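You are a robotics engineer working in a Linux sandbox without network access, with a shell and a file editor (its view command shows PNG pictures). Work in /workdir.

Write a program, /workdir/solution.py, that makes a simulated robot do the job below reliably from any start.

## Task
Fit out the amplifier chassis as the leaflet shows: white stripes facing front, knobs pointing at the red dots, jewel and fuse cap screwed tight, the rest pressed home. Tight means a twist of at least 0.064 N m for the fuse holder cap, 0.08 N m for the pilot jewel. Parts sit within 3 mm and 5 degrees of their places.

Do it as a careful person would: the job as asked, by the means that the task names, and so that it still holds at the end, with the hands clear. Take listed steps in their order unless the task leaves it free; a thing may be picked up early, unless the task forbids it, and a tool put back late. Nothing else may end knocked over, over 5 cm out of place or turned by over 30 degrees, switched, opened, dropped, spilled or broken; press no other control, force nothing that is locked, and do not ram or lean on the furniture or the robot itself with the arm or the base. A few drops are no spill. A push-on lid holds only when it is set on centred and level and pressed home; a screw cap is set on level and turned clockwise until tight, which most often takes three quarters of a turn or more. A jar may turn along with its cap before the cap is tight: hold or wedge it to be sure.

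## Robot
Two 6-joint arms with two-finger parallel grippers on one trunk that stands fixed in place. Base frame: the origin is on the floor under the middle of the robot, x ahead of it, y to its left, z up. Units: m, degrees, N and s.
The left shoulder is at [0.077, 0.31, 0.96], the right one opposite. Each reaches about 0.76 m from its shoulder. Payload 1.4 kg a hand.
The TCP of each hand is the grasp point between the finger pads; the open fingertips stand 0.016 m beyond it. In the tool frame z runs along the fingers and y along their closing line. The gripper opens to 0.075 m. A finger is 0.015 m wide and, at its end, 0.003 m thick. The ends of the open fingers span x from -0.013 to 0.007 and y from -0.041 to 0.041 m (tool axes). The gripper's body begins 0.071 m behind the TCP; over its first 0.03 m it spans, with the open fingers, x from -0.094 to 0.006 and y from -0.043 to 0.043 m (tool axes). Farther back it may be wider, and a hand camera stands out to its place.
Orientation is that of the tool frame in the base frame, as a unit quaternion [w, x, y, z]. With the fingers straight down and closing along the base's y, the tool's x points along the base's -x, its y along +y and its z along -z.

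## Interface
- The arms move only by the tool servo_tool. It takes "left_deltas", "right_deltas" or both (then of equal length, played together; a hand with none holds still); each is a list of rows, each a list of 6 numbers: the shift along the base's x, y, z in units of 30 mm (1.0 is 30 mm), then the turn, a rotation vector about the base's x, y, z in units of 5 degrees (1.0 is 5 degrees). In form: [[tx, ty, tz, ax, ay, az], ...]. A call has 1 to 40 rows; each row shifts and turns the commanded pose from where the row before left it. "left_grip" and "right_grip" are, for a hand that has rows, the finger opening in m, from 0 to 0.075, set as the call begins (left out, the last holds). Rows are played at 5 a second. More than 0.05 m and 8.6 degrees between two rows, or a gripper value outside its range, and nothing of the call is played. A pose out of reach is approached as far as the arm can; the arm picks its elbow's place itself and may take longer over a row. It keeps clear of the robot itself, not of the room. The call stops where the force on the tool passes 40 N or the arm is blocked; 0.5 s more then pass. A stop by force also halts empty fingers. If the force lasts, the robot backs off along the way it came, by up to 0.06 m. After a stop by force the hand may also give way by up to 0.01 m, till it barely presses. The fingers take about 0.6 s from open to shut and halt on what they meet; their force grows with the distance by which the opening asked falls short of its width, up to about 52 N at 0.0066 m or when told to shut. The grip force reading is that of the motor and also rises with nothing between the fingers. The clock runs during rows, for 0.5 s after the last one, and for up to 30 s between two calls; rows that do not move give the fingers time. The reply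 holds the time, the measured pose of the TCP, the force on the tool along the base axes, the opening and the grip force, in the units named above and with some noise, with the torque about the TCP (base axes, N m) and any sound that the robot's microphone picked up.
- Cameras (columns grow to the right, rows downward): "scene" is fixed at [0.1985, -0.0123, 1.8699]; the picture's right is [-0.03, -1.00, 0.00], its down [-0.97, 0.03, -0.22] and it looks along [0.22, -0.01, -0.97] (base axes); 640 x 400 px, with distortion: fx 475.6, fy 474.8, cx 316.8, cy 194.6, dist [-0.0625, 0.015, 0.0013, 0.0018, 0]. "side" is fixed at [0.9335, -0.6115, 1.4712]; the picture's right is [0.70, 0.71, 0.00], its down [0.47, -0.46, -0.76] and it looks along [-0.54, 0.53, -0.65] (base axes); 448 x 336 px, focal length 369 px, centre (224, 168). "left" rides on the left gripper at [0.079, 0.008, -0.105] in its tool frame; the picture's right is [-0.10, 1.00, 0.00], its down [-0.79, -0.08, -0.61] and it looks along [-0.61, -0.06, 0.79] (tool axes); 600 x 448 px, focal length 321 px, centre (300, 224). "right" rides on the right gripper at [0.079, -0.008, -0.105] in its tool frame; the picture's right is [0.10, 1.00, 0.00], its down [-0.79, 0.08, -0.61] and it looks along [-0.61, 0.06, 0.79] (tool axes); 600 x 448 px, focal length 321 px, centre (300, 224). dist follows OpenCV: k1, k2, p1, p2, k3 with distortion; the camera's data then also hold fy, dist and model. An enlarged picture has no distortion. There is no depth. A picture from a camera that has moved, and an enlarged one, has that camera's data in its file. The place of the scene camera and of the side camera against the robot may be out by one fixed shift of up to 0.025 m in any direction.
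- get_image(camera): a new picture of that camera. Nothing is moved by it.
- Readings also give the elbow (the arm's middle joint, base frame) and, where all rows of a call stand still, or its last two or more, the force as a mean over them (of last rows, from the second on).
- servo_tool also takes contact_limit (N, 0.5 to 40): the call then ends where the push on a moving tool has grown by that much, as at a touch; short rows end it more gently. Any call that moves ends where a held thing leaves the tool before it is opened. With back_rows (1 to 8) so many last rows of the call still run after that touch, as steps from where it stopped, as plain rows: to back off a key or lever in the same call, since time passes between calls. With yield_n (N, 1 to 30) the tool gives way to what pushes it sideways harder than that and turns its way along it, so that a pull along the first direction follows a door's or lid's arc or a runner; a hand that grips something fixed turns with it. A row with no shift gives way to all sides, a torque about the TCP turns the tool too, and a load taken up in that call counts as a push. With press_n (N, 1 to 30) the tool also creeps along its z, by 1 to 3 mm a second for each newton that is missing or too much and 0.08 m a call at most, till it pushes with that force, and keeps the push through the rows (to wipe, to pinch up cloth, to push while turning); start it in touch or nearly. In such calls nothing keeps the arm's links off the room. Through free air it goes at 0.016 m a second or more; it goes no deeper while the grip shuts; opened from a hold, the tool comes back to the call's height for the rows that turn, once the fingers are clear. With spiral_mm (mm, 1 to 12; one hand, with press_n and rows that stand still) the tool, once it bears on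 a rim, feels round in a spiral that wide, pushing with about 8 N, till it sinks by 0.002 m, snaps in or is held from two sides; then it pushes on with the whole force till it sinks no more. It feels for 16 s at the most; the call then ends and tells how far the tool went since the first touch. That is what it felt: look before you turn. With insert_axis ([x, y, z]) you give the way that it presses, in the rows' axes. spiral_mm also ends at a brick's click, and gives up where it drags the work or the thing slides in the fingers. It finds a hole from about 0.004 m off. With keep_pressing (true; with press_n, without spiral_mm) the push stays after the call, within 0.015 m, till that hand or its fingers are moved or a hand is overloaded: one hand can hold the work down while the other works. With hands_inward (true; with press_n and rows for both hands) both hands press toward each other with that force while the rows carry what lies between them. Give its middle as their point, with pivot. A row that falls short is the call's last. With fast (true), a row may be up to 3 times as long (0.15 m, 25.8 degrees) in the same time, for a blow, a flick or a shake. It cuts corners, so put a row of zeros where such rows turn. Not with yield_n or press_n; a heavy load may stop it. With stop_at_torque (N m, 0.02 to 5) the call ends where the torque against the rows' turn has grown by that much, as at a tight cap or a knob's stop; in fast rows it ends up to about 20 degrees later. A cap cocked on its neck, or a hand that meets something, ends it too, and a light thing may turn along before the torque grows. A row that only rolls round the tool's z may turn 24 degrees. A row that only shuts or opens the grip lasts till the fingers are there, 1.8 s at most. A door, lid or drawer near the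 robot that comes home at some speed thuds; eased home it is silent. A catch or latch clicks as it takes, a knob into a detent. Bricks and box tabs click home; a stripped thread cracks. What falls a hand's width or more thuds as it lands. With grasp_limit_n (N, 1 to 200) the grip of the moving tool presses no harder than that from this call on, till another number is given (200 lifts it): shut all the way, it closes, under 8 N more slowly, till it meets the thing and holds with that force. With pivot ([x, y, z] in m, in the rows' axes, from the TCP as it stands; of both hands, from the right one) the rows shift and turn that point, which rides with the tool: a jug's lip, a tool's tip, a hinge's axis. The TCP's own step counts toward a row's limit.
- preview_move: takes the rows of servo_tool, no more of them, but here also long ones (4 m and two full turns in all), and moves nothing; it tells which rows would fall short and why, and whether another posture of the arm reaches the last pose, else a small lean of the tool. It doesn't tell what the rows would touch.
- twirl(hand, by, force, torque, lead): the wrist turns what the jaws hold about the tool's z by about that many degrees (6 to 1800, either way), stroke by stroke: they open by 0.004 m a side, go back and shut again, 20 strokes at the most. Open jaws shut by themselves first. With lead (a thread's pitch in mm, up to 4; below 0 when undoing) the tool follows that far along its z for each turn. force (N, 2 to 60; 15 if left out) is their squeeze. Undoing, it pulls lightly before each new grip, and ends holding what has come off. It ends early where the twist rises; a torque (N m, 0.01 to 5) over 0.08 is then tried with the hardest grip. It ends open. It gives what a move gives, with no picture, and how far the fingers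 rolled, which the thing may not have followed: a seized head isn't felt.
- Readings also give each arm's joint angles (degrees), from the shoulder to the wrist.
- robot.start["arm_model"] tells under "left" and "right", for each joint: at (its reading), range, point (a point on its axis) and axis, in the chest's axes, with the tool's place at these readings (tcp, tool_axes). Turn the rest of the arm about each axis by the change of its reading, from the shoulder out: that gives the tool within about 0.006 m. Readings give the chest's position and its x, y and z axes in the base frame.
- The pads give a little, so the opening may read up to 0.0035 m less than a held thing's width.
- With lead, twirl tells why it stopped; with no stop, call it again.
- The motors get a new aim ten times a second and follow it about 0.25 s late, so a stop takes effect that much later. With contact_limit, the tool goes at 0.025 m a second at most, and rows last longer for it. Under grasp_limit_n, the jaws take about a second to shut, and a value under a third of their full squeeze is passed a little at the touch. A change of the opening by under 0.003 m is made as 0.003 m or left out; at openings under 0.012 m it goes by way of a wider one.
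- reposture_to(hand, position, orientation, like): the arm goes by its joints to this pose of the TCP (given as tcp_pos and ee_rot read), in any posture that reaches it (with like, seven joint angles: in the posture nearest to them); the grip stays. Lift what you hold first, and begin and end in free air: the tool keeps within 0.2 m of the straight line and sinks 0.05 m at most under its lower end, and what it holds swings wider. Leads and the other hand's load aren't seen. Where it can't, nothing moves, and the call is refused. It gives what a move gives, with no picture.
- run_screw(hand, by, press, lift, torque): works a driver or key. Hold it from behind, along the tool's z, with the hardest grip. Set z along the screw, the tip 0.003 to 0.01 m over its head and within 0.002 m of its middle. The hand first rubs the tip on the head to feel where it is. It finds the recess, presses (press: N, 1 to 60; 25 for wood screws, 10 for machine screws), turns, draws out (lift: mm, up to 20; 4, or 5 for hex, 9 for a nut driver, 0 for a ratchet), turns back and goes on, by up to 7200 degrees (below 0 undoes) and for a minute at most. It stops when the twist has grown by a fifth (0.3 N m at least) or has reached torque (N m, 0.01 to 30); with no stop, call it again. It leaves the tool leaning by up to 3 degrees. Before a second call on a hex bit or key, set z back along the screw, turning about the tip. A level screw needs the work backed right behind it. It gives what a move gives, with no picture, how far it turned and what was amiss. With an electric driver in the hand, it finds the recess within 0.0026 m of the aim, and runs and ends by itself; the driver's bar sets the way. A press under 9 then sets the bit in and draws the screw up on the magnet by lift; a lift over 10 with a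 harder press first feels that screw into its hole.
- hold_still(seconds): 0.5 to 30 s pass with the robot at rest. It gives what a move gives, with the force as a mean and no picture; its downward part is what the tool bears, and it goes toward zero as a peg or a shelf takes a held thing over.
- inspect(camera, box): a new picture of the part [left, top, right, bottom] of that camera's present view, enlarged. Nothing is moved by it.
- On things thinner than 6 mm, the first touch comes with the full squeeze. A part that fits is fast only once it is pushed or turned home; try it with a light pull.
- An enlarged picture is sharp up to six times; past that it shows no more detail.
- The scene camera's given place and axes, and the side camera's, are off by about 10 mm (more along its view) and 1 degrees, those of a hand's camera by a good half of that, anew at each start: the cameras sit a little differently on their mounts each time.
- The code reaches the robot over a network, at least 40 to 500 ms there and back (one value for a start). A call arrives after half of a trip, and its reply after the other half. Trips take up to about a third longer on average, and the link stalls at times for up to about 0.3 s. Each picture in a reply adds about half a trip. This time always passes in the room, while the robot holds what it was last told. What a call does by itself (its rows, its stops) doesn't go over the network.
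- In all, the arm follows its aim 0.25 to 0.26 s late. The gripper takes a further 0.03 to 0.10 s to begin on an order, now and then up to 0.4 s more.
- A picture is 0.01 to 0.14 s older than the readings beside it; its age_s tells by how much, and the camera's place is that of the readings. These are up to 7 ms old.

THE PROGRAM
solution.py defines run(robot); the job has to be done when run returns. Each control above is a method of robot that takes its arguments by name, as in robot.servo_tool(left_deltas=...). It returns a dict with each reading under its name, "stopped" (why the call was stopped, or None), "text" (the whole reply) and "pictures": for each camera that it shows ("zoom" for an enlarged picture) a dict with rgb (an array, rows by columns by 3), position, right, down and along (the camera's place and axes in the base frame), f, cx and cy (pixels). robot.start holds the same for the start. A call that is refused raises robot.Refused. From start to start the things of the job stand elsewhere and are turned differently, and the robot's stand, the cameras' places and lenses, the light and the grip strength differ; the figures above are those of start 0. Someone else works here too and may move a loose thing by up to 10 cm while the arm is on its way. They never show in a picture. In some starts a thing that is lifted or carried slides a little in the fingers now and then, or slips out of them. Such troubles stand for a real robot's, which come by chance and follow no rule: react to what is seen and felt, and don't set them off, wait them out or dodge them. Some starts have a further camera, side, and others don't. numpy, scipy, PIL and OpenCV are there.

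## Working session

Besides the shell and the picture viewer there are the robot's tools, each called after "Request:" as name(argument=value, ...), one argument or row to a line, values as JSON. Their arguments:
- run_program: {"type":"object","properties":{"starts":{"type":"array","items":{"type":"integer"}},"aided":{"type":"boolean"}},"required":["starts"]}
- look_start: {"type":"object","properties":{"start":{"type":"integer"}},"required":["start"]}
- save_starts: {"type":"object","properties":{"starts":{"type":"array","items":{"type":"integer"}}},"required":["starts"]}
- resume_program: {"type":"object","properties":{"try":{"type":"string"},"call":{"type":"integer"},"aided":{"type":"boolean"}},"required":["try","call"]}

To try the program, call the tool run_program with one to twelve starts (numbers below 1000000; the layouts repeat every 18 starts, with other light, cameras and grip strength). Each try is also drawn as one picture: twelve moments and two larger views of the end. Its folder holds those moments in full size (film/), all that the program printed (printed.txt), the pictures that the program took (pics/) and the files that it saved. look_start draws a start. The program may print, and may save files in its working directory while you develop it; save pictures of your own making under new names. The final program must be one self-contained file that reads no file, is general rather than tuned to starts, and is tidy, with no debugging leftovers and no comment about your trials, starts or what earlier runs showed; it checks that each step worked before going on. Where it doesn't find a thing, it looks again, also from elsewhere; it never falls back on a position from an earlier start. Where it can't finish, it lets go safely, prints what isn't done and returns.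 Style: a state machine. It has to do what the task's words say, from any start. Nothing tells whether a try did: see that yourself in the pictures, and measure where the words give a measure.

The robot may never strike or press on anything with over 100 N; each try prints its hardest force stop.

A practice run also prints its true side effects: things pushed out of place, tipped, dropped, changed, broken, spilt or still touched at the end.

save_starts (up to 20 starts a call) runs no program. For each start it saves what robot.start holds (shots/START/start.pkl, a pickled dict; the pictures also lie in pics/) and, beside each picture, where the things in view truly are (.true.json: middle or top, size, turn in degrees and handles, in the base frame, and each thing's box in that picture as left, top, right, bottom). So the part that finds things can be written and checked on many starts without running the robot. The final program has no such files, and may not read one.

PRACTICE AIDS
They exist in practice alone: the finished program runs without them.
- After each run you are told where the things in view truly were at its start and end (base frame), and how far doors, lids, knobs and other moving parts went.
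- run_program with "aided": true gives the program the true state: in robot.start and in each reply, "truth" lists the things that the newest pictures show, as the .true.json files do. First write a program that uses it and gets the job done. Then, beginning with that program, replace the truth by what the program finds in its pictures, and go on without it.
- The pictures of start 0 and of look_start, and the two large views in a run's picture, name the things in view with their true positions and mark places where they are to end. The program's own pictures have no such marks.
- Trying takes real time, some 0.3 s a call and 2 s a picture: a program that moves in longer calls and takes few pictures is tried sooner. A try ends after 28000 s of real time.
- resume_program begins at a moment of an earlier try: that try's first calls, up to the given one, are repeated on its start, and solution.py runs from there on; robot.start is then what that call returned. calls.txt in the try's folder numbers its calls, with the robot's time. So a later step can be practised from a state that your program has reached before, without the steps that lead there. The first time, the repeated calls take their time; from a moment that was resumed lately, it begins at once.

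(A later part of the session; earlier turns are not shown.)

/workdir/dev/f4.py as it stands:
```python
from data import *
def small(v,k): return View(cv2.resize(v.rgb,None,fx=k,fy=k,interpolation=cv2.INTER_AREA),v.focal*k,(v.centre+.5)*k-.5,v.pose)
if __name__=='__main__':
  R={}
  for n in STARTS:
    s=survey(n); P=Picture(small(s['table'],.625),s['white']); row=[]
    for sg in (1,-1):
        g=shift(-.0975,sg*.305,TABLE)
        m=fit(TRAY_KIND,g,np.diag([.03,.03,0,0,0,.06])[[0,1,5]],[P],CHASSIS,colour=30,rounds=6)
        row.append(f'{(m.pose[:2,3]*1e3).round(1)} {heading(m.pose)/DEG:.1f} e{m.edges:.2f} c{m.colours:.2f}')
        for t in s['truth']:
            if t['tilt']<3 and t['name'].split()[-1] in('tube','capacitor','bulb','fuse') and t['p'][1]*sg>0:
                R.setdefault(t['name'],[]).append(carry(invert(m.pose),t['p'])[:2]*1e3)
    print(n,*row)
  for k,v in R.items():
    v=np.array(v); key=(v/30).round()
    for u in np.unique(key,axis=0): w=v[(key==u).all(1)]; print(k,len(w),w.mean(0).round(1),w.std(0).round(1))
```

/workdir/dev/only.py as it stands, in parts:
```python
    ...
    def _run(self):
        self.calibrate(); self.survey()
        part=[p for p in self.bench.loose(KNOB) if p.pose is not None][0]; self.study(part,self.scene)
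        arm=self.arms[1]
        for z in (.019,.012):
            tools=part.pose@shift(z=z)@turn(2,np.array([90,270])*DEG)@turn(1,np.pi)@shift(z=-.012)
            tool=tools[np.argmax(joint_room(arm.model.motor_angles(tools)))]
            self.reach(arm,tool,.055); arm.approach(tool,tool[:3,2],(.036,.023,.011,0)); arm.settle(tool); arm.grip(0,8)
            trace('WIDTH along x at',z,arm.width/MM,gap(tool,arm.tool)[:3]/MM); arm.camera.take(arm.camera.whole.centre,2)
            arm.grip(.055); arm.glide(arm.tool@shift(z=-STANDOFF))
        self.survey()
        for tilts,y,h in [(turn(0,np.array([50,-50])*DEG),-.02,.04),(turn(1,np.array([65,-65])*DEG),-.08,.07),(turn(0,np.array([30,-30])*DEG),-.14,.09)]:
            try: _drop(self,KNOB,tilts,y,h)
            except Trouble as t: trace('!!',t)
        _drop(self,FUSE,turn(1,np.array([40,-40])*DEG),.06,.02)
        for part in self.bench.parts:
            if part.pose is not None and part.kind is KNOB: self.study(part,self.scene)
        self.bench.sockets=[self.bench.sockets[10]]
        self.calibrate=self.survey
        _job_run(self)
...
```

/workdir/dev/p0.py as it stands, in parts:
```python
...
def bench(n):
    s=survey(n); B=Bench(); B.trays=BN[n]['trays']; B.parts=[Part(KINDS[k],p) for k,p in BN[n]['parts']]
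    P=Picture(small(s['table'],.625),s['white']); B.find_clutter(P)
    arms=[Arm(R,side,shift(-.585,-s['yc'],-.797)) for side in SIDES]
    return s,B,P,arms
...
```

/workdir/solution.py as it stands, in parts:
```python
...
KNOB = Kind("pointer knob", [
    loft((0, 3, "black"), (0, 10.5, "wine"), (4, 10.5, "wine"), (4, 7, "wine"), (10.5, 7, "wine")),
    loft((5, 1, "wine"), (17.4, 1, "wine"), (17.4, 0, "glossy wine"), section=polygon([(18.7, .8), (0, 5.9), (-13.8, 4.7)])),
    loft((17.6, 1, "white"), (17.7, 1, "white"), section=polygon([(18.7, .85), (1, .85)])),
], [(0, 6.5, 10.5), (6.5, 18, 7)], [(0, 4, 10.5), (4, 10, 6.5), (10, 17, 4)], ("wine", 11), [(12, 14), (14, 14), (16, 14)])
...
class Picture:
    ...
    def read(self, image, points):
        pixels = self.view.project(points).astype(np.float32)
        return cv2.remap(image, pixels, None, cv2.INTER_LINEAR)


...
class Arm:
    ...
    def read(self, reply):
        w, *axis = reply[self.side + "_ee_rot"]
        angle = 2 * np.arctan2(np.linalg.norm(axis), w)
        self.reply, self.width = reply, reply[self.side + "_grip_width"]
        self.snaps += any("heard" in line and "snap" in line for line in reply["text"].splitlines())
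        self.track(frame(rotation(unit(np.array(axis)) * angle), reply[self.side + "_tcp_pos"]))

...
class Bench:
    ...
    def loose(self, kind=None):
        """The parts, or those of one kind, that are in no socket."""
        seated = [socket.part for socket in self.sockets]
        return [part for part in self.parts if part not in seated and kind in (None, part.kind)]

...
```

```bash
cd /workdir/dev; export OMP_NUM_THREADS=1 OPENBLAS_NUM_THREADS=1; cp bench.pkl bench_new.pkl; cp bench_old.pkl bench.pkl; time python3 mock.py 22 29 2>&1 | tail -20 | cut -c1-400; cat log.py | head -80; cat build.py
```

```text
22 done 17 t=1811 calls 947 cpu 45 calibrate:73 survey:133 choose:5 pick:253 seat:715 inspect:52 fasten:307 tick_off:0 put_down:37 screw:226
29 done 17 t=1821 calls 960 cpu 49 calibrate:75 survey:133 choose:5 pick:277 seat:719 inspect:43 fasten:264 tick_off:0 put_down:60 screw:236
import pickle, time, os, re
np.set_printoptions(precision=4,suppress=True,linewidth=170)
_T=open('trace.txt','w'); _R=open('records.pkl','wb'); ROBOT=None
def trace(*a):
    print(*a,file=_T,flush=True)
class Logged:
    def __init__(s,r): s._r=r; s.start=r.start; s.Refused=r.Refused; s.n=0; s.t=0; s.truth=r.start.get('truth'); s.known={}; s.job=None
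    def __getattr__(s,name):
        def f(**k):
            r=getattr(s._r,name)(**k); s.n+=1; s.t=r.get('t',s.t)
            if name=='inspect':
                s.truth=r.get('truth'); s.known[id(r['pictures']['zoom']['rgb'])]=s.n
            if 'heard' in r['text']: trace('   >>> #',s.n,[l for l in r['text'].splitlines() if 'heard' in l])
            return r
        return f
def truths():
    yc=round(-ROBOT.job.arms[0].model.base[1,3]/.05+6)*.05
    return [dict(t,p=np.array(t['centre'])-(.585,yc,.798)) for t in ROBOT.truth or []]
def record(name,kind,guess,match,pictures,**more):
    near=None; text=f'  {name} {kind.name}'
    if match:
        m=kind.middle(match.pose); text+=f' {(m/MM).round(1)} ax {match.pose[:3,2].round(2)} e{match.edges:.2f} c{match.colours:.2f} s{match.share:.2f}'
        if guess is not None: text+=f' moved {((m-kind.middle(guess))/MM).round(1)} {length(gap(guess,match.pose)[3:])/DEG:.0f}d'
        ts=[t for t in truths() if t['name']==kind.name]
        if ts:
            near=min(ts,key=lambda t:length(t['p']-m)); text+=f' ERR {((m-near["p"])/MM).round(1)} tilt {np.degrees(np.arccos(match.pose[2,2])):.0f}/{near["tilt"]} yaw {near["yaw"]}'
    else: text+=' none'
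    trace(text)
    pics=[]
    for p in pictures:
        if not hasattr(p,'tag'):
            p.tag=ROBOT.known.get(id(p.view.rgb)) if p.view.rgb.shape[1]<=640 else None
            if p.tag is None: p.tag=f'map{ROBOT.n}.jpg'; cv2.imwrite(p.tag,p.view.rgb[...,::-1],[1,92])
        pics.append(dict(tag=p.tag,focal=p.view.focal,centre=p.view.centre,pose=p.view.pose,white=p.white,balls=p.balls))
    if 'solids' in more: more['solids']=[(s.pose,s.half,s.radius) for s in more['solids']]
    pickle.dump(dict(name=name,kind=kind.name,n=ROBOT.n,guess=guess,match=match and vars(match),pics=pics,truth=near,truths=truths(),**more),_R); _R.flush()
START=int(re.findall(r'start(\d+)',os.getcwd())[-1])
def run(robot):
    global ROBOT
    ROBOT=Logged(robot); job=ROBOT.job=Job(ROBOT)
    only=ONLY.get(START)
    if only is not None: job.bench.sockets=[job.bench.sockets[i] for i in only]
    try: job.run()
    except Exception:
        import traceback; trace(traceback.format_exc()); print(traceback.format_exc()[-400:])
    trace('END',ROBOT.n,ROBOT.t,'cpu',round(time.process_time()))
ONLY={}
"""build.py [main.py] : concatenates src/ (+ dev logging unless 'final') into solution.py and dev/sol.py"""
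import sys,glob,base64,zlib,textwrap,re,numpy as np
def source():
    s=''.join(open(f).read() for f in sorted(glob.glob('/workdir/src/*.py')))
    ink=np.load('/workdir/dev/ink_b.npy')>.45
    b=base64.b64encode(zlib.compress(np.packbits(ink).tobytes(),9)).decode()
    s=s.replace('@@LETTERING@@','\n'.join(textwrap.wrap(b,116)))
    for m in set(re.findall(r'@@(\w+)@@',s)): s=s.replace(f'@@{m}@@',open(f'/workdir/dev/{m}.txt').read().strip())
    return s
if __name__=='__main__':
    s=source(); open('/workdir/dev/sol.py','w').write(s)
    if sys.argv[1:]==['final']:
        s=''.join(l for l in s.splitlines(True) if '#DEV' not in l)
        s=re.sub(r'\n{4,}','\n\n\n',s); open('/workdir/solution.py','w').write(s.rstrip()+'\n')
    elif sys.argv[1:]:
        for f in sys.argv[1:]: s+='\n'+open('/workdir/dev/'+f).read()
        open('/workdir/solution.py','w').write(s)
    print(len(s.splitlines()),'lines')
real	0m51.523s
user	1m31.285s
sys	0m5.074s
```

```bash
cd /workdir/dev; python3 - <<'E'
s=open('only.py').read()
a=s.index("        part=[p for p in self.bench.loose(KNOB) if p.pose is not None][0]; self.study"); b=s.index("        for tilts,y,h in")
s=s[:a]+s[b:]
s=s.replace("self.bench.sockets=[self.bench.sockets[10]]","self.bench.sockets=[self.bench.sockets[i] for i in (10,14,15,16)]")
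open('only.py','w').write(s)
E
cd ..; python3 dev/build.py log.py only.py; python3 -c "import ast;ast.parse(open('solution.py').read())"
```

```text
2484 lines
```

Request:
run_program(
  starts=[2,40,42,44,45,47,48],
  aided=true,
)

```text
start 2: the program ran to its end; ended at 995 s after 454 calls; force stops 0; side effects: none; picture: runs/032_start2/film.png
truly, at the start (base frame, m): mains fuse middle [0.459, -0.296, 0.761], turned -94.0 degrees; rectifier tube middle [0.561, 0.368, 0.794], turned 51.0 degrees; power tube middle [0.672, 0.161, 0.755], turned -107.0 degrees; power tube middle [0.503, 0.21, 0.791], turned -90.0 degrees; preamp tube middle [0.427, 0.388, 0.75], turned 134.0 degrees; preamp tube middle [0.488, 0.373, 0.75], turned -176.0 degrees; preamp tube middle [0.638, 0.373, 0.75], turned 11.0 degrees; tube shield middle [0.685, -0.347, 0.753], turned -1.0 degrees; tube shield middle [0.629, -0.366, 0.765], turned -38.0 degrees; tube shield middle [0.542, -0.525, 0.754], turned 45.0 degrees; can capacitor middle [0.503, 0.3, 0.786], turned -90.0 degrees; pilot bulb middle [0.453, -0.376, 0.76], turned -94.0 degrees; fuse holder cap middle [0.397, -0.312, 0.766], turned -94.0 degrees; pilot jewel middle [0.389, -0.412, 0.767], turned 118.0 degrees; pointer knob middle [0.521, -0.3, 0.765], turned -94.0 degrees; pointer knob middle [0.517, -0.36, 0.765], turned -94.0 degrees
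truly, at the end (base frame, m): rectifier tube middle [0.561, 0.368, 0.794], turned 51.0 degrees; power tube middle [0.672, 0.161, 0.755], turned -107.0 degrees; power tube middle [0.503, 0.21, 0.791], turned -90.0 degrees; preamp tube middle [0.427, 0.388, 0.75], turned 134.0 degrees; preamp tube middle [0.488, 0.373, 0.75], turned -176.0 degrees; preamp tube middle [0.638, 0.373, 0.75], turned 11.0 degrees; tube shield middle [0.685, -0.347, 0.753], turned -1.0 degrees; tube shield middle [0.629, -0.366, 0.765], turned -39.0 degrees; tube shield middle [0.542, -0.525, 0.754], turned 45.0 degrees; can capacitor middle [0.503, 0.3, 0.786], turned -90.0 degrees; pilot bulb middle [0.453, -0.376, 0.76], turned -94.0 degrees; fuse holder cap middle [0.397, -0.312, 0.766], turned -94.0 degrees; pilot jewel middle [0.389, -0.412, 0.768], turned 118.0 degrees; pointer knob middle [0.525, -0.062, 0.81], turned -90.0 degrees; pointer knob middle [0.525, -0.124, 0.81], turned -91.0 degrees; pointer knob middle [0.437, -0.222, 0.748], turned -55.0 degrees
Not done: pointer knob

start 40: the program ran to its end; ended at 2031 s after 1185 calls; force stops 0; side effects: none; picture: runs/032_start40/film.png
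truly, at the start (base frame, m): mains fuse middle [0.463, -0.195, 0.761], turned -90.0 degrees; rectifier tube middle [0.583, 0.4, 0.801], turned -90.0 degrees; power tube middle [0.68, 0.327, 0.755], turned 169.0 degrees; power tube middle [0.503, 0.31, 0.791], turned -90.0 degrees; preamp tube middle [0.356, 0.486, 0.75], turned 130.0 degrees; preamp tube middle [0.412, 0.468, 0.75], turned 61.0 degrees; preamp tube middle [0.643, 0.446, 0.75], turned -1.0 degrees; tube shield middle [0.677, -0.228, 0.754], turned 63.0 degrees; tube shield middle [0.596, -0.167, 0.769], turned -131.0 degrees; tube shield middle [0.346, -0.366, 0.754], turned -178.0 degrees; can capacitor middle [0.503, 0.4, 0.786], turned -90.0 degrees; pilot bulb middle [0.463, -0.275, 0.76], turned -90.0 degrees; fuse holder cap middle [0.403, -0.215, 0.766], turned -90.0 degrees; pilot jewel middle [0.403, -0.3, 0.772], turned -90.0 degrees; pointer knob middle [0.525, -0.195, 0.765], turned -90.0 degrees; pointer knob middle [0.525, -0.255, 0.765], turned -90.0 degrees
truly, at the end (base frame, m): rectifier tube middle [0.645, 0.1, 0.854], turned -91.0 degrees; power tube middle [0.645, -0.024, 0.844], turned -90.0 degrees; power tube middle [0.645, 0.038, 0.844], turned -90.0 degrees; preamp tube middle [0.583, 0.07, 0.829], turned 162.0 degrees; preamp tube middle [0.583, 0.007, 0.829], turned -156.0 degrees; preamp tube middle [0.583, -0.056, 0.829], turned 91.0 degrees; tube shield middle [0.583, -0.056, 0.83], turned -167.0 degrees; tube shield middle [0.583, 0.007, 0.83], turned 177.0 degrees; tube shield middle [0.583, 0.07, 0.83], turned 169.0 degrees; can capacitor middle [0.573, 0.175, 0.839], turned -90.0 degrees; fuse holder cap middle [0.517, 0.2, 0.812], turned -38.0 degrees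; pilot jewel middle [0.523, 0.125, 0.818], turned -105.0 degrees; pointer knob middle [0.525, -0.086, 0.81], turned -91.0 degrees; pointer knob middle [0.525, -0.024, 0.81], turned -91.0 degrees; pointer knob middle [0.525, 0.038, 0.81], turned -91.0 degrees
The chassis is fitted out.

start 42: the program ran to its end; ended at 1160 s after 654 calls; force stops 0; side effects: none; picture: runs/032_start42/film.png
truly, at the start (base frame, m): mains fuse middle [0.463, -0.145, 0.761], turned -90.0 degrees; rectifier tube middle [0.585, 0.529, 0.758], turned 179.0 degrees; power tube middle [0.682, 0.386, 0.755], turned 87.0 degrees; power tube middle [0.489, 0.357, 0.791], turned -91.0 degrees; preamp tube middle [0.398, 0.511, 0.75], turned -4.0 degrees; preamp tube middle [0.482, 0.516, 0.75], turned 147.0 degrees; preamp tube middle [0.32, 0.346, 0.75], turned 162.0 degrees; tube shield middle [0.636, -0.146, 0.766], turned -1.0 degrees; tube shield middle [0.585, -0.219, 0.77], turned -141.0 degrees; tube shield middle [0.499, -0.32, 0.754], turned 178.0 degrees; can capacitor middle [0.491, 0.447, 0.786], turned -91.0 degrees; pilot bulb middle [0.463, -0.225, 0.76], turned -90.0 degrees; fuse holder cap middle [0.403, -0.165, 0.766], turned -90.0 degrees; pilot jewel middle [0.403, -0.25, 0.772], turned -90.0 degrees; pointer knob middle [0.529, -0.158, 0.765], turned -31.0 degrees; pointer knob middle [0.525, -0.205, 0.765], turned -90.0 degrees
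truly, at the end (base frame, m): rectifier tube middle [0.645, 0.15, 0.854], turned -91.0 degrees; power tube middle [0.645, 0.088, 0.844], turned -89.0 degrees; power tube middle [0.703, 0.071, 0.785], turned 68.0 degrees; preamp tube middle [0.398, 0.511, 0.75], turned -4.0 degrees; preamp tube middle [0.482, 0.516, 0.75], turned 147.0 degrees; preamp tube middle [0.32, 0.346, 0.75], turned 162.0 degrees; tube shield middle [0.636, -0.146, 0.766], turned -1.0 degrees; tube shield middle [0.585, -0.219, 0.77], turned -141.0 degrees; tube shield middle [0.499, -0.32, 0.754], turned 178.0 degrees; can capacitor middle [0.491, 0.447, 0.786], turned -91.0 degrees; pilot bulb middle [0.463, -0.225, 0.76], turned -90.0 degrees; fuse holder cap middle [0.403, -0.165, 0.766], turned -90.0 degrees; pilot jewel middle [0.403, -0.25, 0.772], turned -90.0 degrees; pointer knob middle [0.529, -0.158, 0.765], turned -31.0 degrees; pointer knob middle [0.525, -0.205, 0.765], turned -90.0 degrees; pointer knob middle [0.525, -0.265, 0.765], turned -90.0 degrees
Not done: power tube, preamp tube, preamp tube, preamp tube, tube shield, tube shield, tube shield, pilot bulb, mains fuse, can capacitor, pilot jewel, fuse holder cap, pointer knob, pointer knob, pointer knob

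start 44: the program ran to its end; ended at 2360 s after 1308 calls; force stops 0; side effects: none; picture: runs/032_start44/film.png
truly, at the start (base frame, m): mains fuse middle [0.463, -0.192, 0.761], turned -90.0 degrees; rectifier tube middle [0.583, 0.4, 0.801], turned -90.0 degrees; power tube middle [0.669, 0.333, 0.755], turned -36.0 degrees; power tube middle [0.503, 0.31, 0.791], turned -90.0 degrees; preamp tube middle [0.591, 0.485, 0.75], turned 127.0 degrees; preamp tube middle [0.373, 0.465, 0.75], turned 104.0 degrees; preamp tube middle [0.538, 0.488, 0.75], turned -162.0 degrees; tube shield middle [0.62, -0.206, 0.769], turned 129.0 degrees; tube shield middle [0.675, -0.247, 0.754], turned 23.0 degrees; tube shield middle [0.515, -0.412, 0.754], turned 60.0 degrees; can capacitor middle [0.503, 0.4, 0.786], turned -90.0 degrees; pilot bulb middle [0.462, -0.272, 0.76], turned -90.0 degrees; fuse holder cap middle [0.402, -0.212, 0.766], turned -90.0 degrees; pilot jewel middle [0.402, -0.297, 0.772], turned -90.0 degrees; pointer knob middle [0.525, -0.193, 0.765], turned -90.0 degrees; pointer knob middle [0.525, -0.253, 0.765], turned -90.0 degrees
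truly, at the end (base frame, m): rectifier tube middle [0.645, 0.1, 0.854], turned -91.0 degrees; power tube middle [0.645, -0.024, 0.844], turned -90.0 degrees; power tube middle [0.645, 0.038, 0.844], turned -90.0 degrees; preamp tube middle [0.583, -0.056, 0.829], turned -180.0 degrees; preamp tube middle [0.583, 0.07, 0.829], turned 144.0 degrees; preamp tube middle [0.583, 0.007, 0.829], turned -149.0 degrees; tube shield middle [0.583, 0.007, 0.83], turned 166.0 degrees; tube shield middle [0.583, -0.056, 0.83], turned -177.0 degrees; tube shield middle [0.583, 0.07, 0.83], turned -6.0 degrees; can capacitor middle [0.573, 0.175, 0.839], turned -91.0 degrees; fuse holder cap middle [0.517, 0.2, 0.812], turned -37.0 degrees; pilot jewel middle [0.523, 0.125, 0.818], turned -95.0 degrees; pointer knob middle [0.525, -0.086, 0.81], turned -91.0 degrees; pointer knob middle [0.525, -0.024, 0.81], turned -92.0 degrees; pointer knob middle [0.525, 0.038, 0.81], turned -91.0 degrees
The chassis is fitted out.

start 45: the program ran to its end; ended at 1814 s after 1101 calls; force stops 0; side effects: none; picture: runs/032_start45/film.png
truly, at the start (base frame, m): mains fuse middle [0.463, -0.245, 0.761], turned -90.0 degrees; rectifier tube middle [0.531, 0.471, 0.758], turned 164.0 degrees; power tube middle [0.656, 0.306, 0.756], turned 114.0 degrees; power tube middle [0.503, 0.26, 0.791], turned -90.0 degrees; preamp tube middle [0.543, 0.408, 0.75], turned 88.0 degrees; preamp tube middle [0.377, 0.435, 0.75], turned 26.0 degrees; preamp tube middle [0.586, 0.43, 0.75], turned 94.0 degrees; tube shield middle [0.673, -0.212, 0.754], turned -174.0 degrees; tube shield middle [0.67, -0.302, 0.754], turned -115.0 degrees; tube shield middle [0.368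, -0.431, 0.754], turned -56.0 degrees; can capacitor middle [0.503, 0.35, 0.786], turned -90.0 degrees; pilot bulb middle [0.463, -0.325, 0.76], turned -90.0 degrees; fuse holder cap middle [0.42, -0.248, 0.766], turned 5.0 degrees; pilot jewel middle [0.427, -0.333, 0.767], turned -45.0 degrees; pointer knob middle [0.525, -0.245, 0.765], turned -90.0 degrees; pointer knob middle [0.525, -0.305, 0.765], turned -90.0 degrees
truly, at the end (base frame, m): rectifier tube middle [0.645, 0.05, 0.854], turned -90.0 degrees; power tube middle [0.645, -0.074, 0.844], turned -90.0 degrees; power tube middle [0.645, -0.012, 0.844], turned -90.0 degrees; preamp tube middle [0.583, -0.106, 0.829], turned -145.0 degrees; preamp tube middle [0.583, 0.02, 0.829], turned 167.0 degrees; preamp tube middle [0.583, -0.043, 0.829], turned -156.0 degrees; tube shield middle [0.583, -0.106, 0.83], turned -89.0 degrees; tube shield middle [0.583, -0.043, 0.83], turned 173.0 degrees; tube shield middle [0.583, 0.02, 0.83], turned 173.0 degrees; can capacitor middle [0.573, 0.125, 0.839], turned -90.0 degrees; fuse holder cap middle [0.517, 0.15, 0.812], turned 70.0 degrees; pilot jewel middle [0.523, 0.075, 0.818], turned -123.0 degrees; pointer knob middle [0.525, -0.074, 0.81], turned -91.0 degrees; pointer knob middle [0.525, -0.012, 0.81], turned -91.0 degrees; pointer knob middle [0.525, -0.136, 0.81], turned -91.0 degrees
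The chassis is fitted out.

start 47: the program ran to its end; ended at 1973 s after 1202 calls; force stops 0; side effects: none; picture: runs/032_start47/film.png
truly, at the start (base frame, m): mains fuse middle [0.463, -0.295, 0.761], turned -90.0 degrees; rectifier tube middle [0.583, 0.3, 0.801], turned -90.0 degrees; power tube middle [0.671, 0.213, 0.755], turned 180.0 degrees; power tube middle [0.503, 0.21, 0.791], turned -90.0 degrees; preamp tube middle [0.537, 0.376, 0.75], turned -135.0 degrees; preamp tube middle [0.468, 0.388, 0.75], turned 76.0 degrees; preamp tube middle [0.383, 0.364, 0.75], turned 100.0 degrees; tube shield middle [0.665, -0.357, 0.754], turned -138.0 degrees; tube shield middle [0.657, -0.308, 0.753], turned -86.0 degrees; tube shield middle [0.327, -0.424, 0.761], turned -142.0 degrees; can capacitor middle [0.503, 0.3, 0.786], turned -90.0 degrees; pilot bulb middle [0.463, -0.375, 0.76], turned -90.0 degrees; fuse holder cap middle [0.403, -0.315, 0.766], turned -90.0 degrees; pilot jewel middle [0.389, -0.385, 0.767], turned -115.0 degrees; pointer knob middle [0.525, -0.295, 0.765], turned -90.0 degrees; pointer knob middle [0.525, -0.355, 0.765], turned -90.0 degrees
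truly, at the end (base frame, m): rectifier tube middle [0.645, 0.0, 0.854], turned -90.0 degrees; power tube middle [0.645, -0.124, 0.844], turned -89.0 degrees; power tube middle [0.645, -0.062, 0.844], turned -88.0 degrees; preamp tube middle [0.583, -0.156, 0.829], turned -71.0 degrees; preamp tube middle [0.583, -0.03, 0.829], turned 161.0 degrees; preamp tube middle [0.583, -0.093, 0.829], turned 166.0 degrees; tube shield middle [0.583, -0.093, 0.83], turned -145.0 degrees; tube shield middle [0.583, -0.156, 0.83], turned -145.0 degrees; tube shield middle [0.583, -0.03, 0.83], turned -147.0 degrees; can capacitor middle [0.573, 0.075, 0.84], turned -90.0 degrees; pilot bulb middle [0.523, 0.025, 0.812], turned -38.0 degrees; fuse holder cap middle [0.517, 0.1, 0.812], turned 15.0 degrees; pilot jewel middle [0.523, 0.025, 0.818], turned -143.0 degrees; pointer knob middle [0.525, -0.062, 0.81], turned -91.0 degrees; pointer knob middle [0.525, -0.124, 0.81], turned -91.0 degrees; pointer knob middle [0.525, -0.186, 0.81], turned -89.0 degrees
The chassis is fitted out.

start 48: the program ran to its end; ended at 1209 s after 777 calls; force stops 0; side effects: none; picture: runs/032_start48/film.png
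truly, at the start (base frame, m): rectifier tube middle [0.568, 0.299, 0.801], turned -89.0 degrees; power tube middle [0.68, 0.229, 0.755], turned -6.0 degrees; power tube middle [0.49, 0.207, 0.791], turned -89.0 degrees; preamp tube middle [0.502, 0.379, 0.75], turned 45.0 degrees; preamp tube middle [0.392, 0.378, 0.75], turned -27.0 degrees; preamp tube middle [0.322, 0.253, 0.75], turned 77.0 degrees; tube shield middle [0.683, -0.355, 0.754], turned 135.0 degrees; tube shield middle [0.605, -0.346, 0.77], turned -168.0 degrees; tube shield middle [0.342, -0.295, 0.77], turned -171.0 degrees; can capacitor middle [0.488, 0.297, 0.786], turned -89.0 degrees; pilot bulb middle [0.453, -0.377, 0.76], turned -88.0 degrees; fuse holder cap middle [0.391, -0.319, 0.766], turned -88.0 degrees; pilot jewel middle [0.393, -0.404, 0.772], turned -88.0 degrees; pointer knob middle [0.513, -0.295, 0.765], turned -88.0 degrees; pointer knob middle [0.514, -0.355, 0.765], turned -88.0 degrees; pointer knob middle [0.507, -0.425, 0.765], turned 14.0 degrees
truly, at the end (base frame, m): rectifier tube middle [0.645, 0.0, 0.854], turned -89.0 degrees; power tube middle [0.645, -0.124, 0.844], turned -90.0 degrees; power tube middle [0.645, -0.062, 0.844], turned -90.0 degrees; preamp tube middle [0.583, -0.03, 0.829], turned 103.0 degrees; preamp tube middle [0.583, -0.093, 0.829], turned -166.0 degrees; preamp tube middle [0.583, -0.156, 0.829], turned 179.0 degrees; tube shield middle [0.583, -0.156, 0.831], turned -94.0 degrees; tube shield middle [0.583, -0.093, 0.83], turned 162.0 degrees; tube shield middle [0.583, -0.03, 0.83], turned -138.0 degrees; can capacitor middle [0.488, 0.297, 0.786], turned -89.0 degrees; pilot bulb middle [0.453, -0.377, 0.76], turned -88.0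 degrees; fuse holder cap middle [0.391, -0.319, 0.766], turned -88.0 degrees; pilot jewel middle [0.393, -0.404, 0.772], turned -88.0 degrees; pointer knob middle [0.513, -0.295, 0.765], turned -88.0 degrees; pointer knob middle [0.514, -0.355, 0.765], turned -88.0 degrees; pointer knob middle [0.507, -0.425, 0.765], turned 14.0 degrees
Not done: tube shield, pilot bulb, mains fuse, can capacitor, pilot jewel, fuse holder cap, pointer knob, pointer knob, pointer knob
```

```bash
cd /workdir; grep -n "==\|!!\|plan \|>>>" runs/032_start42/trace.txt | sed -n 1,90p | cut -c1-170
```

```text
1:== calibrate rectifier tube #0 t=0
20:== survey rectifier tube #52 t=82
39:== choose rectifier tube #59 t=82
42:plan rectifier tube [  1. 430. -39.] left slant 120 tool [-5.  0. 19.] roll 0.00 start 0.16 total 3.13 via [-210.  100.  -40.] [-0. -1.  0.]
43:== pick rectifier tube #60 t=82
51:== put_down rectifier tube #68 t=125
57:== survey rectifier tube #76 t=137
61:== choose rectifier tube #85 t=143
64:plan rectifier tube [-205.   98.  -39.] left slant 56 tool [-1.  0. 59.] roll -0.00 start 0.24 total 0.85 direct
65:== pick rectifier tube #86 t=143
73:== seat rectifier tube #96 t=164
83:== inspect rectifier tube #111 t=191
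88:== fasten rectifier tube #114 t=194
96:== inspect rectifier tube #125 t=214
101:== fasten rectifier tube #128 t=217
109:== inspect rectifier tube #137 t=231
114:== fasten rectifier tube #140 t=234
122:== inspect rectifier tube #149 t=249
127:== fasten rectifier tube #152 t=252
135:== inspect rectifier tube #161 t=264
140:== fasten rectifier tube #164 t=265
153:   >>> # 176 ['heard: snap']
155:== inspect rectifier tube #178 t=285
160:== tick_off rectifier tube #181 t=287
161:== survey power tube #181 t=287
163:== choose power tube #190 t=293
168:plan power tube [-96. 258.  -9.] left slant 42 tool [-1.  0. 67.] roll 0.00 start 0.05 total 0.47 direct
169:== pick power tube #192 t=293
177:== seat power tube #200 t=308
183:!! Trouble something is in the hand's way #209
184:== recover power tube #209 t=322
185:== put_down power tube #212 t=329
188:!! Trouble something is in the hand's way #215
189:== recover power tube #215 t=335
190:== survey power tube #217 t=338
194:== choose power tube #226 t=342
197:plan power tube [-138.  265.  -26.] left slant 56 tool [-8.  0. 72.] roll -0.00 start 0.46 total 2.94 direct
198:== pick power tube #227 t=342
201:== survey power tube #229 t=350
204:== choose power tube #238 t=354
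207:plan power tube [-220.  291.  -26.] left slant 63 tool [-5.  0. 60.] roll 0.17 start 0.86 total 1.76 direct
208:== pick power tube #239 t=354
216:== seat power tube #249 t=372
227:== leave power tube #264 t=414
228:== survey power tube #266 t=416
230:== inspect power tube #277 t=429
233:== survey power tube #280 t=436
236:== choose power tube #289 t=442
237:plan power tube [ 98. 287. -42.] left slant 130 tool [-5.  0. 19.] roll 0.00 start 0.20 total 3.36 via [-210.  100.  -42.] [-0. -1.  0.]
238:== pick power tube #289 t=442
246:== put_down power tube #297 t=459
252:== survey power tube #305 t=471
255:== choose power tube #314 t=478
258:plan power tube [-211.   98.  -42.] left slant 63 tool [-5.  0. 69.] roll -0.00 start 0.20 total 1.06 direct
259:== pick power tube #315 t=478
267:== seat power tube #323 t=496
277:== inspect power tube #338 t=524
282:== fasten power tube #341 t=526
290:== inspect power tube #353 t=547
295:== fasten power tube #356 t=549
303:== inspect power tube #366 t=563
308:== fasten power tube #369 t=565
315:!! Trouble the fingers missed the part #376
316:== recover power tube #376 t=574
317:== survey power tube #378 t=577
320:== inspect power tube #387 t=583
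325:== fasten power tube #390 t=592
333:== inspect power tube #401 t=609
338:== fasten power tube #404 t=611
346:== inspect power tube #415 t=625
351:== fasten power tube #418 t=628
359:== inspect power tube #429 t=643
364:== fasten power tube #432 t=645
372:== inspect power tube #441 t=658
377:== fasten power tube #444 t=660
385:== inspect power tube #455 t=674
390:== fasten power tube #458 t=676
403:   >>> # 470 ['heard: snap']
405:== inspect power tube #472 t=696
410:== tick_off power tube #475 t=697
411:== survey power tube #475 t=697
414:== choose power tube #484 t=704
415:== look_around power tube #484 t=704
417:== choose power tube #486 t=713
418:== look_around power tube #486 t=713
420:== choose power tube #490 t=726
421:== look_around power tube #490 t=726
423:== choose power tube #494 t=739
424:== look_around power tube #494 t=739
426:== choose power tube #498 t=752
```

```bash
cd /workdir; grep -n "==\|!!\|plan \|>>>" runs/032_start48/trace.txt | tail -75 | cut -c1-150 | head -45
```

```text
503:== recover tube shield #599 t=848
504:== survey tube shield #601 t=850
507:== choose tube shield #610 t=855
508:== look_around tube shield #610 t=855
512:== choose tube shield #613 t=866
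513:== look_around tube shield #613 t=866
517:== choose tube shield #618 t=878
518:plan tube shield [-211. -313.  -27.] right slant 63 tool [-9.  0. 45.] roll 0.00 start 0.82 total 3.12 direct
519:== pick tube shield #618 t=878
523:== survey tube shield #620 t=885
526:== choose tube shield #629 t=890
527:== look_around tube shield #629 t=890
531:== choose tube shield #632 t=900
532:== look_around tube shield #632 t=900
536:== choose tube shield #637 t=913
537:plan tube shield [-212. -310.  -28.] right slant 70 tool [-6.  0. 28.] roll -0.00 start 0.30 total 1.37 direct
538:== pick tube shield #637 t=913
542:== survey tube shield #639 t=917
545:== choose tube shield #648 t=922
546:== look_around tube shield #648 t=922
550:== choose tube shield #651 t=932
551:== look_around tube shield #651 t=932
555:== choose tube shield #656 t=945
556:plan tube shield [-211. -316.  -28.] right slant 70 tool [-6.  0. 42.] roll -0.00 start 0.37 total 1.43 direct
557:== pick tube shield #656 t=945
561:== survey tube shield #658 t=949
564:== choose tube shield #667 t=954
565:== look_around tube shield #667 t=954
569:== choose tube shield #670 t=964
570:== look_around tube shield #670 t=964
572:== choose tube shield #674 t=977
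573:== look_around tube shield #674 t=977
575:== choose tube shield #678 t=989
576:== look_around tube shield #678 t=989
578:== choose tube shield #682 t=1002
579:== look_around tube shield #682 t=1002
583:== choose tube shield #687 t=1012
584:plan tube shield [-304.  284.  -44.] left slant 100 tool [-6.  0. 25.] roll 0.00 start 0.15 total 3.48 via [-210.  150.  -45.] [-0.5 -0.9  0. ]
585:== pick tube shield #687 t=1012
589:== survey tube shield #689 t=1019
592:== choose tube shield #698 t=1024
593:== look_around tube shield #698 t=1024
597:== choose tube shield #701 t=1035
598:== look_around tube shield #701 t=1035
600:== choose tube shield #705 t=1048
```

```bash
cd /workdir; sed -n 163,236p runs/032_start42/trace.txt | cut -c1-190; sed -n 308,316p runs/032_start42/trace.txt | cut -c1-190
```

```text
== choose power tube #190 t=293
  refit power tube [-95.7 257.6  -8.5] ax [0. 0. 1.] e0.19 c0.49 s1.00 moved [-0.2 -0.1  0. ] 0d ERR [ 0.3  0.6 -1.5] tilt 0/0 yaw -91.0
  seen power tube [-95.7 257.6  -8.3] ax [-0.   -0.01  1.  ] e0.20 c0.54 s1.00 moved [-0.1 -0.1  0.2] 1d ERR [ 0.3  0.6 -1.3] tilt 0/0 yaw -91.0
  refit power tube [ 97.7 286.5 -42.4] ax [ 1.    0.07 -0.04] e0.32 c0.59 s1.00 moved [-0.1 -0.  -0.1] 1d ERR [0.7 0.5 0.6] tilt 92/92 yaw 87.0
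  seen power tube [ 97.6 286.6 -42.5] ax [ 1.    0.07 -0.04] e0.33 c0.60 s1.00 moved [-0.1  0.  -0.1] 1d ERR [0.6 0.6 0.5] tilt 92/92 yaw 87.0
plan power tube [-96. 258.  -9.] left slant 42 tool [-1.  0. 67.] roll 0.00 start 0.05 total 0.47 direct
== pick power tube #192 t=293
  refit power tube [-95.7 257.7  -8.5] ax [0. 0. 1.] e0.11 c0.65 s1.00 moved [0.  0.1 0. ] 0d ERR [ 0.3  0.7 -1.5] tilt 0/0 yaw -91.0
  seen power tube [-96.  257.5  -6.3] ax [-0.02 -0.02  1.  ] e0.31 c0.76 s0.99 moved [-0.4 -0.2  2.2] 2d ERR [-0.   0.5  0.7] tilt 1/0 yaw -91.0
    approach 36 off [-0.1 -1.7  1.4 -0.  -0.3 -0.3]
    approach 23 off [-1.3  0.5 -1.6  0.2  0.3  0.1]
    approach 11 off [-0.8  0.5 -0.4 -0.1  0.1  0.3]
    approach 0 off [-0.6 -0.2 -0.7 -0.1  0.1  0.1]
  grip 27.6 of 28.4 off [ 0.1  0.1 -0.1  0.1  0.1  0. ]
== seat power tube #200 t=308
  bearings right 10 [0. 0. 0. 0. 0. 0.]
  held power tube [ 62.3 -11.8  80.2] ax [ 0.09 -0.01  1.  ] e0.07 c0.54 s0.99 moved [ 2.3 -1.3 -0.4] 6d ERR [ 0.3  1.2 23.2] tilt 5/2 yaw -149.0
    approach 13 off [-0.4  2.3  1.3  0.1  0.2  0. ]
    approach 7 off [-0.2  1.3  5.3  0.1 -0.1 -0. ]
    approach 4 off [-0.3  1.1  8.3  0.1 -0.4  0. ]
!! Trouble something is in the hand's way #209
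== recover power tube #209 t=322
== put_down power tube #212 t=329
    approach 13 off [ 4.6 -2.2 11.1 -0.  -1.5 -0.5]
    approach 7 off [ 9.7  1.5 16.2  0.9 -2.8 -0.1]
!! Trouble something is in the hand's way #215
== recover power tube #215 t=335
== survey power tube #217 t=338
  drift 64 [[-0.1, 0.1], [-0.1, 0.0]]
  gone power tube e-0.06 c0.02 s1.00
  search power tube [-138.   265.4  -25.9] ax [-1.    0.03 -0.05] e0.31 c0.81 s1.00 ERR [-0.   0.4 -1.9] tilt 93/92 yaw -91.0
== choose power tube #226 t=342
  refit power tube [-138.4  265.2  -26.2] ax [-1.    0.01 -0.02] e0.28 c0.77 s1.00 moved [-0.4 -0.2 -0.4] 2d ERR [-0.4  0.2 -2.2] tilt 91/92 yaw -91.0
  seen power tube [-138.4  265.4  -26.7] ax [-1.    0.01 -0.02] e0.28 c0.76 s1.00 moved [ 0.1  0.1 -0.5] 0d ERR [-0.4  0.4 -2.7] tilt 91/92 yaw -91.0
plan power tube [-138.  265.  -26.] left slant 56 tool [-8.  0. 72.] roll -0.00 start 0.46 total 2.94 direct
== pick power tube #227 t=342
  refit power tube [-138.5  265.3  -26.1] ax [-1.    0.01 -0.01] e0.15 c0.34 s1.00 moved [-0.   0.   0.1] 0d ERR [ 91.5 -26.7  -1.1] tilt 91/93 yaw 86.0
  seen power tube [-138.4  264.9  -25.8] ax [-1.    0.05 -0.01] e0.04 c-0.39 s1.00 moved [ 0.1 -0.4  0.3] 2d ERR [ 91.6 -27.1  -0.8] tilt 91/93 yaw 86.0
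== survey power tube #229 t=350
  drift 64 [[-0.1, 0.1], [-0.1, 0.0]]
  search power tube [-222.3  290.6  -26. ] ax [ 1.   -0.01  0.  ] e0.16 c0.64 s1.00 ERR [ 7.7  0.6 -1. ] tilt 90/94 yaw 87.0
== choose power tube #238 t=354
  refit power tube [-220.5  290.7  -26.3] ax [ 0.99 -0.11 -0.02] e0.10 c0.66 s1.00 moved [ 1.8  0.2 -0.3] 6d ERR [ 9.5  0.7 -1.3] tilt 91/94 yaw 87.0
  seen power tube [-220.4  290.8  -26.2] ax [ 0.99 -0.11 -0.03] e0.11 c0.62 s1.00 moved [0.  0.  0.1] 0d ERR [ 9.6  0.8 -1.2] tilt 92/94 yaw 87.0
plan power tube [-220.  291.  -26.] left slant 63 tool [-5.  0. 60.] roll 0.17 start 0.86 total 1.76 direct
== pick power tube #239 t=354
  refit power tube [-222.2  290.8  -23.6] ax [ 0.99 -0.04 -0.12] e0.10 c0.64 s1.00 moved [-1.8  0.   2.7] 7d ERR [7.8 0.8 1.4] tilt 97/94 yaw 87.0
  seen power tube [-222.1  290.8  -23.3] ax [ 0.99 -0.04 -0.13] e0.16 c0.66 s0.99 moved [0.1 0.  0.3] 1d ERR [7.9 0.8 1.7] tilt 97/94 yaw 87.0
    approach 36 off [ 7.5 -1.  -5.5 -0.1 -2.5 -0.3]
    approach 23 off [-5.4 -1.3  1.1 -0.1  1.7 -0. ]
    approach 11 off [-3.7 -1.3  3.5 -0.1  1.7 -0. ]
    approach 0 off [-0.7  0.5  1.7  0.1  0.7  0.1]
  grip 31.1 of 28.4 off [-1.2  0.9  1.3 -0.   0.1 -0. ]
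== seat power tube #249 t=372
  bearings right 11 [-0.  -0.1 -0.1  0.   0.  -0. ]
  held power tube [ 61.9 -10.7  81.6] ax [-0.14  0.02  0.99] e0.16 c0.48 s0.94 moved [ 4.3 -1.   3.7] 9d ERR [ 0.9  1.3 10.6] tilt 8/170 yaw 114.0
    approach 13 off [-1.3 -1.6  0.7  0.2  0.2 -0.2]
    approach 7 off [-0.5 -0.3  0.4  0.1  0.  -0.1]
    approach 4 off [ 1.4  0.3  2.5 -0.1 -0.3 -0.1]
    rubbed [0. 0.] [1.7 0.9 3.9]
    rubbed [-0.3  1.1] [1.8 1.2 4. ]
    rubbed [-1.3 -0.8] [2.  1.8 4.1]
  felt [ 2.   1.8 16.6]
  held power tube [58.4 -8.9 61.7] ax [-0.02  0.    1.  ] e0.14 c0.40 s0.93 moved [-3.1  1.1  0.2] 2d ERR [-0.6  3.1  9.7] tilt 1/178 yaw 115.0
== leave power tube #264 t=414
== survey power tube #266 t=416
  drift 64 [[-0.1, 0.1], [-0.1, 0.0]]
== inspect power tube #277 t=429
  bearings left 16 [-0.   0.1  0.1  0.  -0.   0. ]
  seated power tube [ 59.6 -10.8  47.8] ax [-0.01  0.03  1.  ] e0.06 c0.58 s0.99 moved [-0.4  1.2  1.3] 2d ERR [ 2.6 -0.8 -4.2] tilt 2/173 yaw 117.0
== survey power tube #280 t=436
  drift 64 [[-0.1, 0.1], [-0.1, 0.0]]
  search power tube none
== choose power tube #289 t=442
== fasten power tube #369 t=565
  stroke -55 of -140 left slant 56 [ 1.  5. 69.]
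    approach 36 off [-1.2 -2.2  5.  -0.2 -0.5 -0. ]
    approach 23 off [ 0.7  1.  -1.8  0.2  0.1  0.2]
    approach 11 off [ 0.3 -0.4 -0.4 -0.2  0.2 -0.3]
    approach 0 off [-0.1  0.8 -1.3  0.1  0.3 -0.1]
  grip 40.9 of 28.4 off [-1.4  2.5 -6.8  0.6  0.7  0. ]
!! Trouble the fingers missed the part #376
== recover power tube #376 t=574
```

```bash
cd /workdir; sed -n 425,504p runs/032_start48/trace.txt | cut -c1-190
```

```text
    pressed z 8.8
  shove 21 lean [0.25 0.15] give [ 0.2  8.   4.5 12.7 -0.3 -0.2] room 36
   >>> # 509 ['heard: snap']
    pressed z 1.5
== tick_off tube shield #511 t=714
== survey tube shield #511 t=714
  drift 62 [[-0.1, -0.2], [0.1, -0.1]]
== choose tube shield #522 t=724
plan tube shield [  20. -296.  -28.] right slant 80 tool [-10.   0.  42.] roll 0.34 start 1.45 total 3.19 direct
== pick tube shield #522 t=724
  bead 4.0
  refit tube shield [  20.  -295.9  -28.4] ax [ 0.27 -0.96 -0.  ] e0.22 c0.68 s1.00 moved [ 0.2 -0.1 -0.2] 0d ERR [ 3.   0.1 -0.4] tilt 90/90 yaw -164.0
  seen tube shield [  17.9 -296.6  -30.1] ax [ 0.28 -0.96 -0.  ] e0.26 c0.68 s1.00 moved [-2.1 -0.7 -1.7] 0d ERR [ 0.9 -0.6 -2.1] tilt 90/90 yaw -164.0
    approach 36 off [-0.7 -3.1  4.3  0.1 -0.4 -0.3]
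    approach 23 off [ 0.3  1.8 -1.2  0.3  0.1  0.3]
    approach 11 off [ 0.   0.7 -0.6 -0.4  0.1  0.4]
    approach 0 off [-0.1 -0.7  1.1 -0.2 -0.2  0. ]
  grip 26.0 of 26.8 off [ 0.5 -0.7  1.1 -0.1 -0.  -0.4]
== seat tube shield #530 t=740
  bearings left 14 [-0.  -0.  -0.1  0.   0.   0. ]
  held tube shield [ -1.9 -41.8 109.5] ax [ 0.01 -0.    1.  ] e0.23 c0.13 s0.98 moved [ 0.6  1.2 -0.2] 1d ERR [ 0.1 -0.8  0.5] tilt 0/0 yaw 162.0
  bead 1.2
    approach 13 off [-0.1 -0.3  1.4 -0.1  0.1 -0.3]
    approach 7 off [ 0.1  0.9  0.1  0.1 -0.1  0.2]
    approach 4 off [-0.3  0.7  0.4  0.1 -0.1  0.2]
    rubbed [0. 0.] [ -4.2   1.  -13. ]
  felt [-4.2  1.  43. ]
    sink 1.5 N [-3.5 -0.2 26.8]
    sink 1.5 N [-3.  -0.5 11.4]
    sink 1.5 N [-2.6 -0.5  6.5]
    sink 1.5 N [-1.9  0.   2.7]
  held tube shield [ -2.8 -44.1  33. ] ax [-0.02  0.04  1.  ] e0.34 c0.15 s0.68 moved [1.4 0.3 0.5] 3d ERR [ 0.2 -1.1 -0. ] tilt 2/2 yaw 161.0
  bead 0.0
== fasten tube shield #548 t=769
  stroke 0 of 0 right slant 28 [-0. -0. 27.]
    approach 36 off [-2.3 -0.7  3.4 -0.   0.2  0. ]
    approach 23 off [ 0.4  0.3 -2.  -0.1  0.2 -0.1]
    approach 11 off [ 0.5  0.3 -1.6  0.1 -0.4 -0.1]
    approach 0 off [ 0.2  0.8  0.8  0.1 -0.1 -0. ]
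  grip 26.2 of 26.8 off [ 1.   0.7  0.8  0.1 -0.3 -0.1]
  shove 16 lean [0. 0.] give [0.1 6.3 3.8 7.9 0.4 0. ] room 21
    pressed z 2.2
  shove 21 lean [0. 0.] give [ 0.1  8.2  5.  10.3  0.6  0. ] room 22
   >>> # 558 ['heard: snap']
    pressed z 1.2
== tick_off tube shield #560 t=790
== survey tube shield #560 t=790
  drift 61 [[-0.1, -0.2], [0.1, -0.1]]
== choose tube shield #569 t=796
plan tube shield [  98. -305.  -44.] right slant 56 tool [-8.  0. 46.] roll 0.17 start 1.04 total 2.21 direct
== pick tube shield #569 t=796
  bead 3.8
  refit tube shield [  97.8 -305.3  -43.7] ax [-0.71  0.7   0.03] e0.18 c0.57 s1.00 moved [ 0.1 -0.1 -0.1] 0d ERR [-0.2 -0.3  0.3] tilt 88/90 yaw 135.0
  seen tube shield [  96.9 -304.7  -42.7] ax [-0.71  0.7   0.02] e0.24 c0.47 s1.00 moved [-0.9  0.7  1. ] 1d ERR [-1.1  0.3  1.3] tilt 89/90 yaw 135.0
    approach 36 off [ 0.3  2.2  2.7 -0.1  0.   0.1]
    approach 23 off [-0.1 -1.4 -1.3 -0.1  0.2 -0.1]
    approach 11 off [ 1.1  1.1  0.7 -0.2 -0.2 -0.1]
    approach 0 off [-0.9 -0.4 -0.3  0.1 -0.2 -0.2]
  grip 25.6 of 26.8 off [ 1.7 -0.6  0.4  0.1 -0.3  0.3]
== seat tube shield #578 t=810
  bearings left 15 [ 0.1 -0.   0.2 -0.  -0.   0. ]
  held tube shield [  -1.7 -106.2  108.4] ax [0.   0.04 1.  ] e0.32 c0.18 s0.99 moved [ 1.2  1.1 -1.3] 2d ERR [-0.7  0.8  0.4] tilt 2/2 yaw -87.0
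  bead 0.2
    approach 13 off [-0.8  1.2  1.3 -0.4 -0.4  0.1]
    approach 7 off [-1.3  0.6 -2.  -0.2  0.6  0.2]
    approach 4 off [ 1.  -0.1  1.4  0.1 -0.1  0.1]
    rubbed [0. 0.] [ -1.3  -2.1 -13.8]
  felt [-1.3 -2.1 42.2]
    sink 1.5 N [-1.5 -2.2 26.7]
    sink 1.5 N [-1.5 -3.  11.1]
    sink 1.5 N [-0.9 -1.7  7.6]
    sink 1.5 N [-0.5 -1.6  0.9]
  held tube shield [  -1.8 -107.    32.2] ax [-0.02 -0.02  1.  ] e0.34 c0.25 s0.97 moved [ 1.7  0.7 -0.4] 2d ERR [ 0.2  0.  -0.8] tilt 2/1 yaw -87.0
  bead -0.7
!! Trouble the shield is held upside down #594
== recover tube shield #594 t=837
== put_down tube shield #597 t=845
!! Stopped stopped in row 9 (right hand): the held thing left the tool; the commanded pose is now the measured one #599
== recover tube shield #599 t=848
== survey tube shield #601 t=850
```

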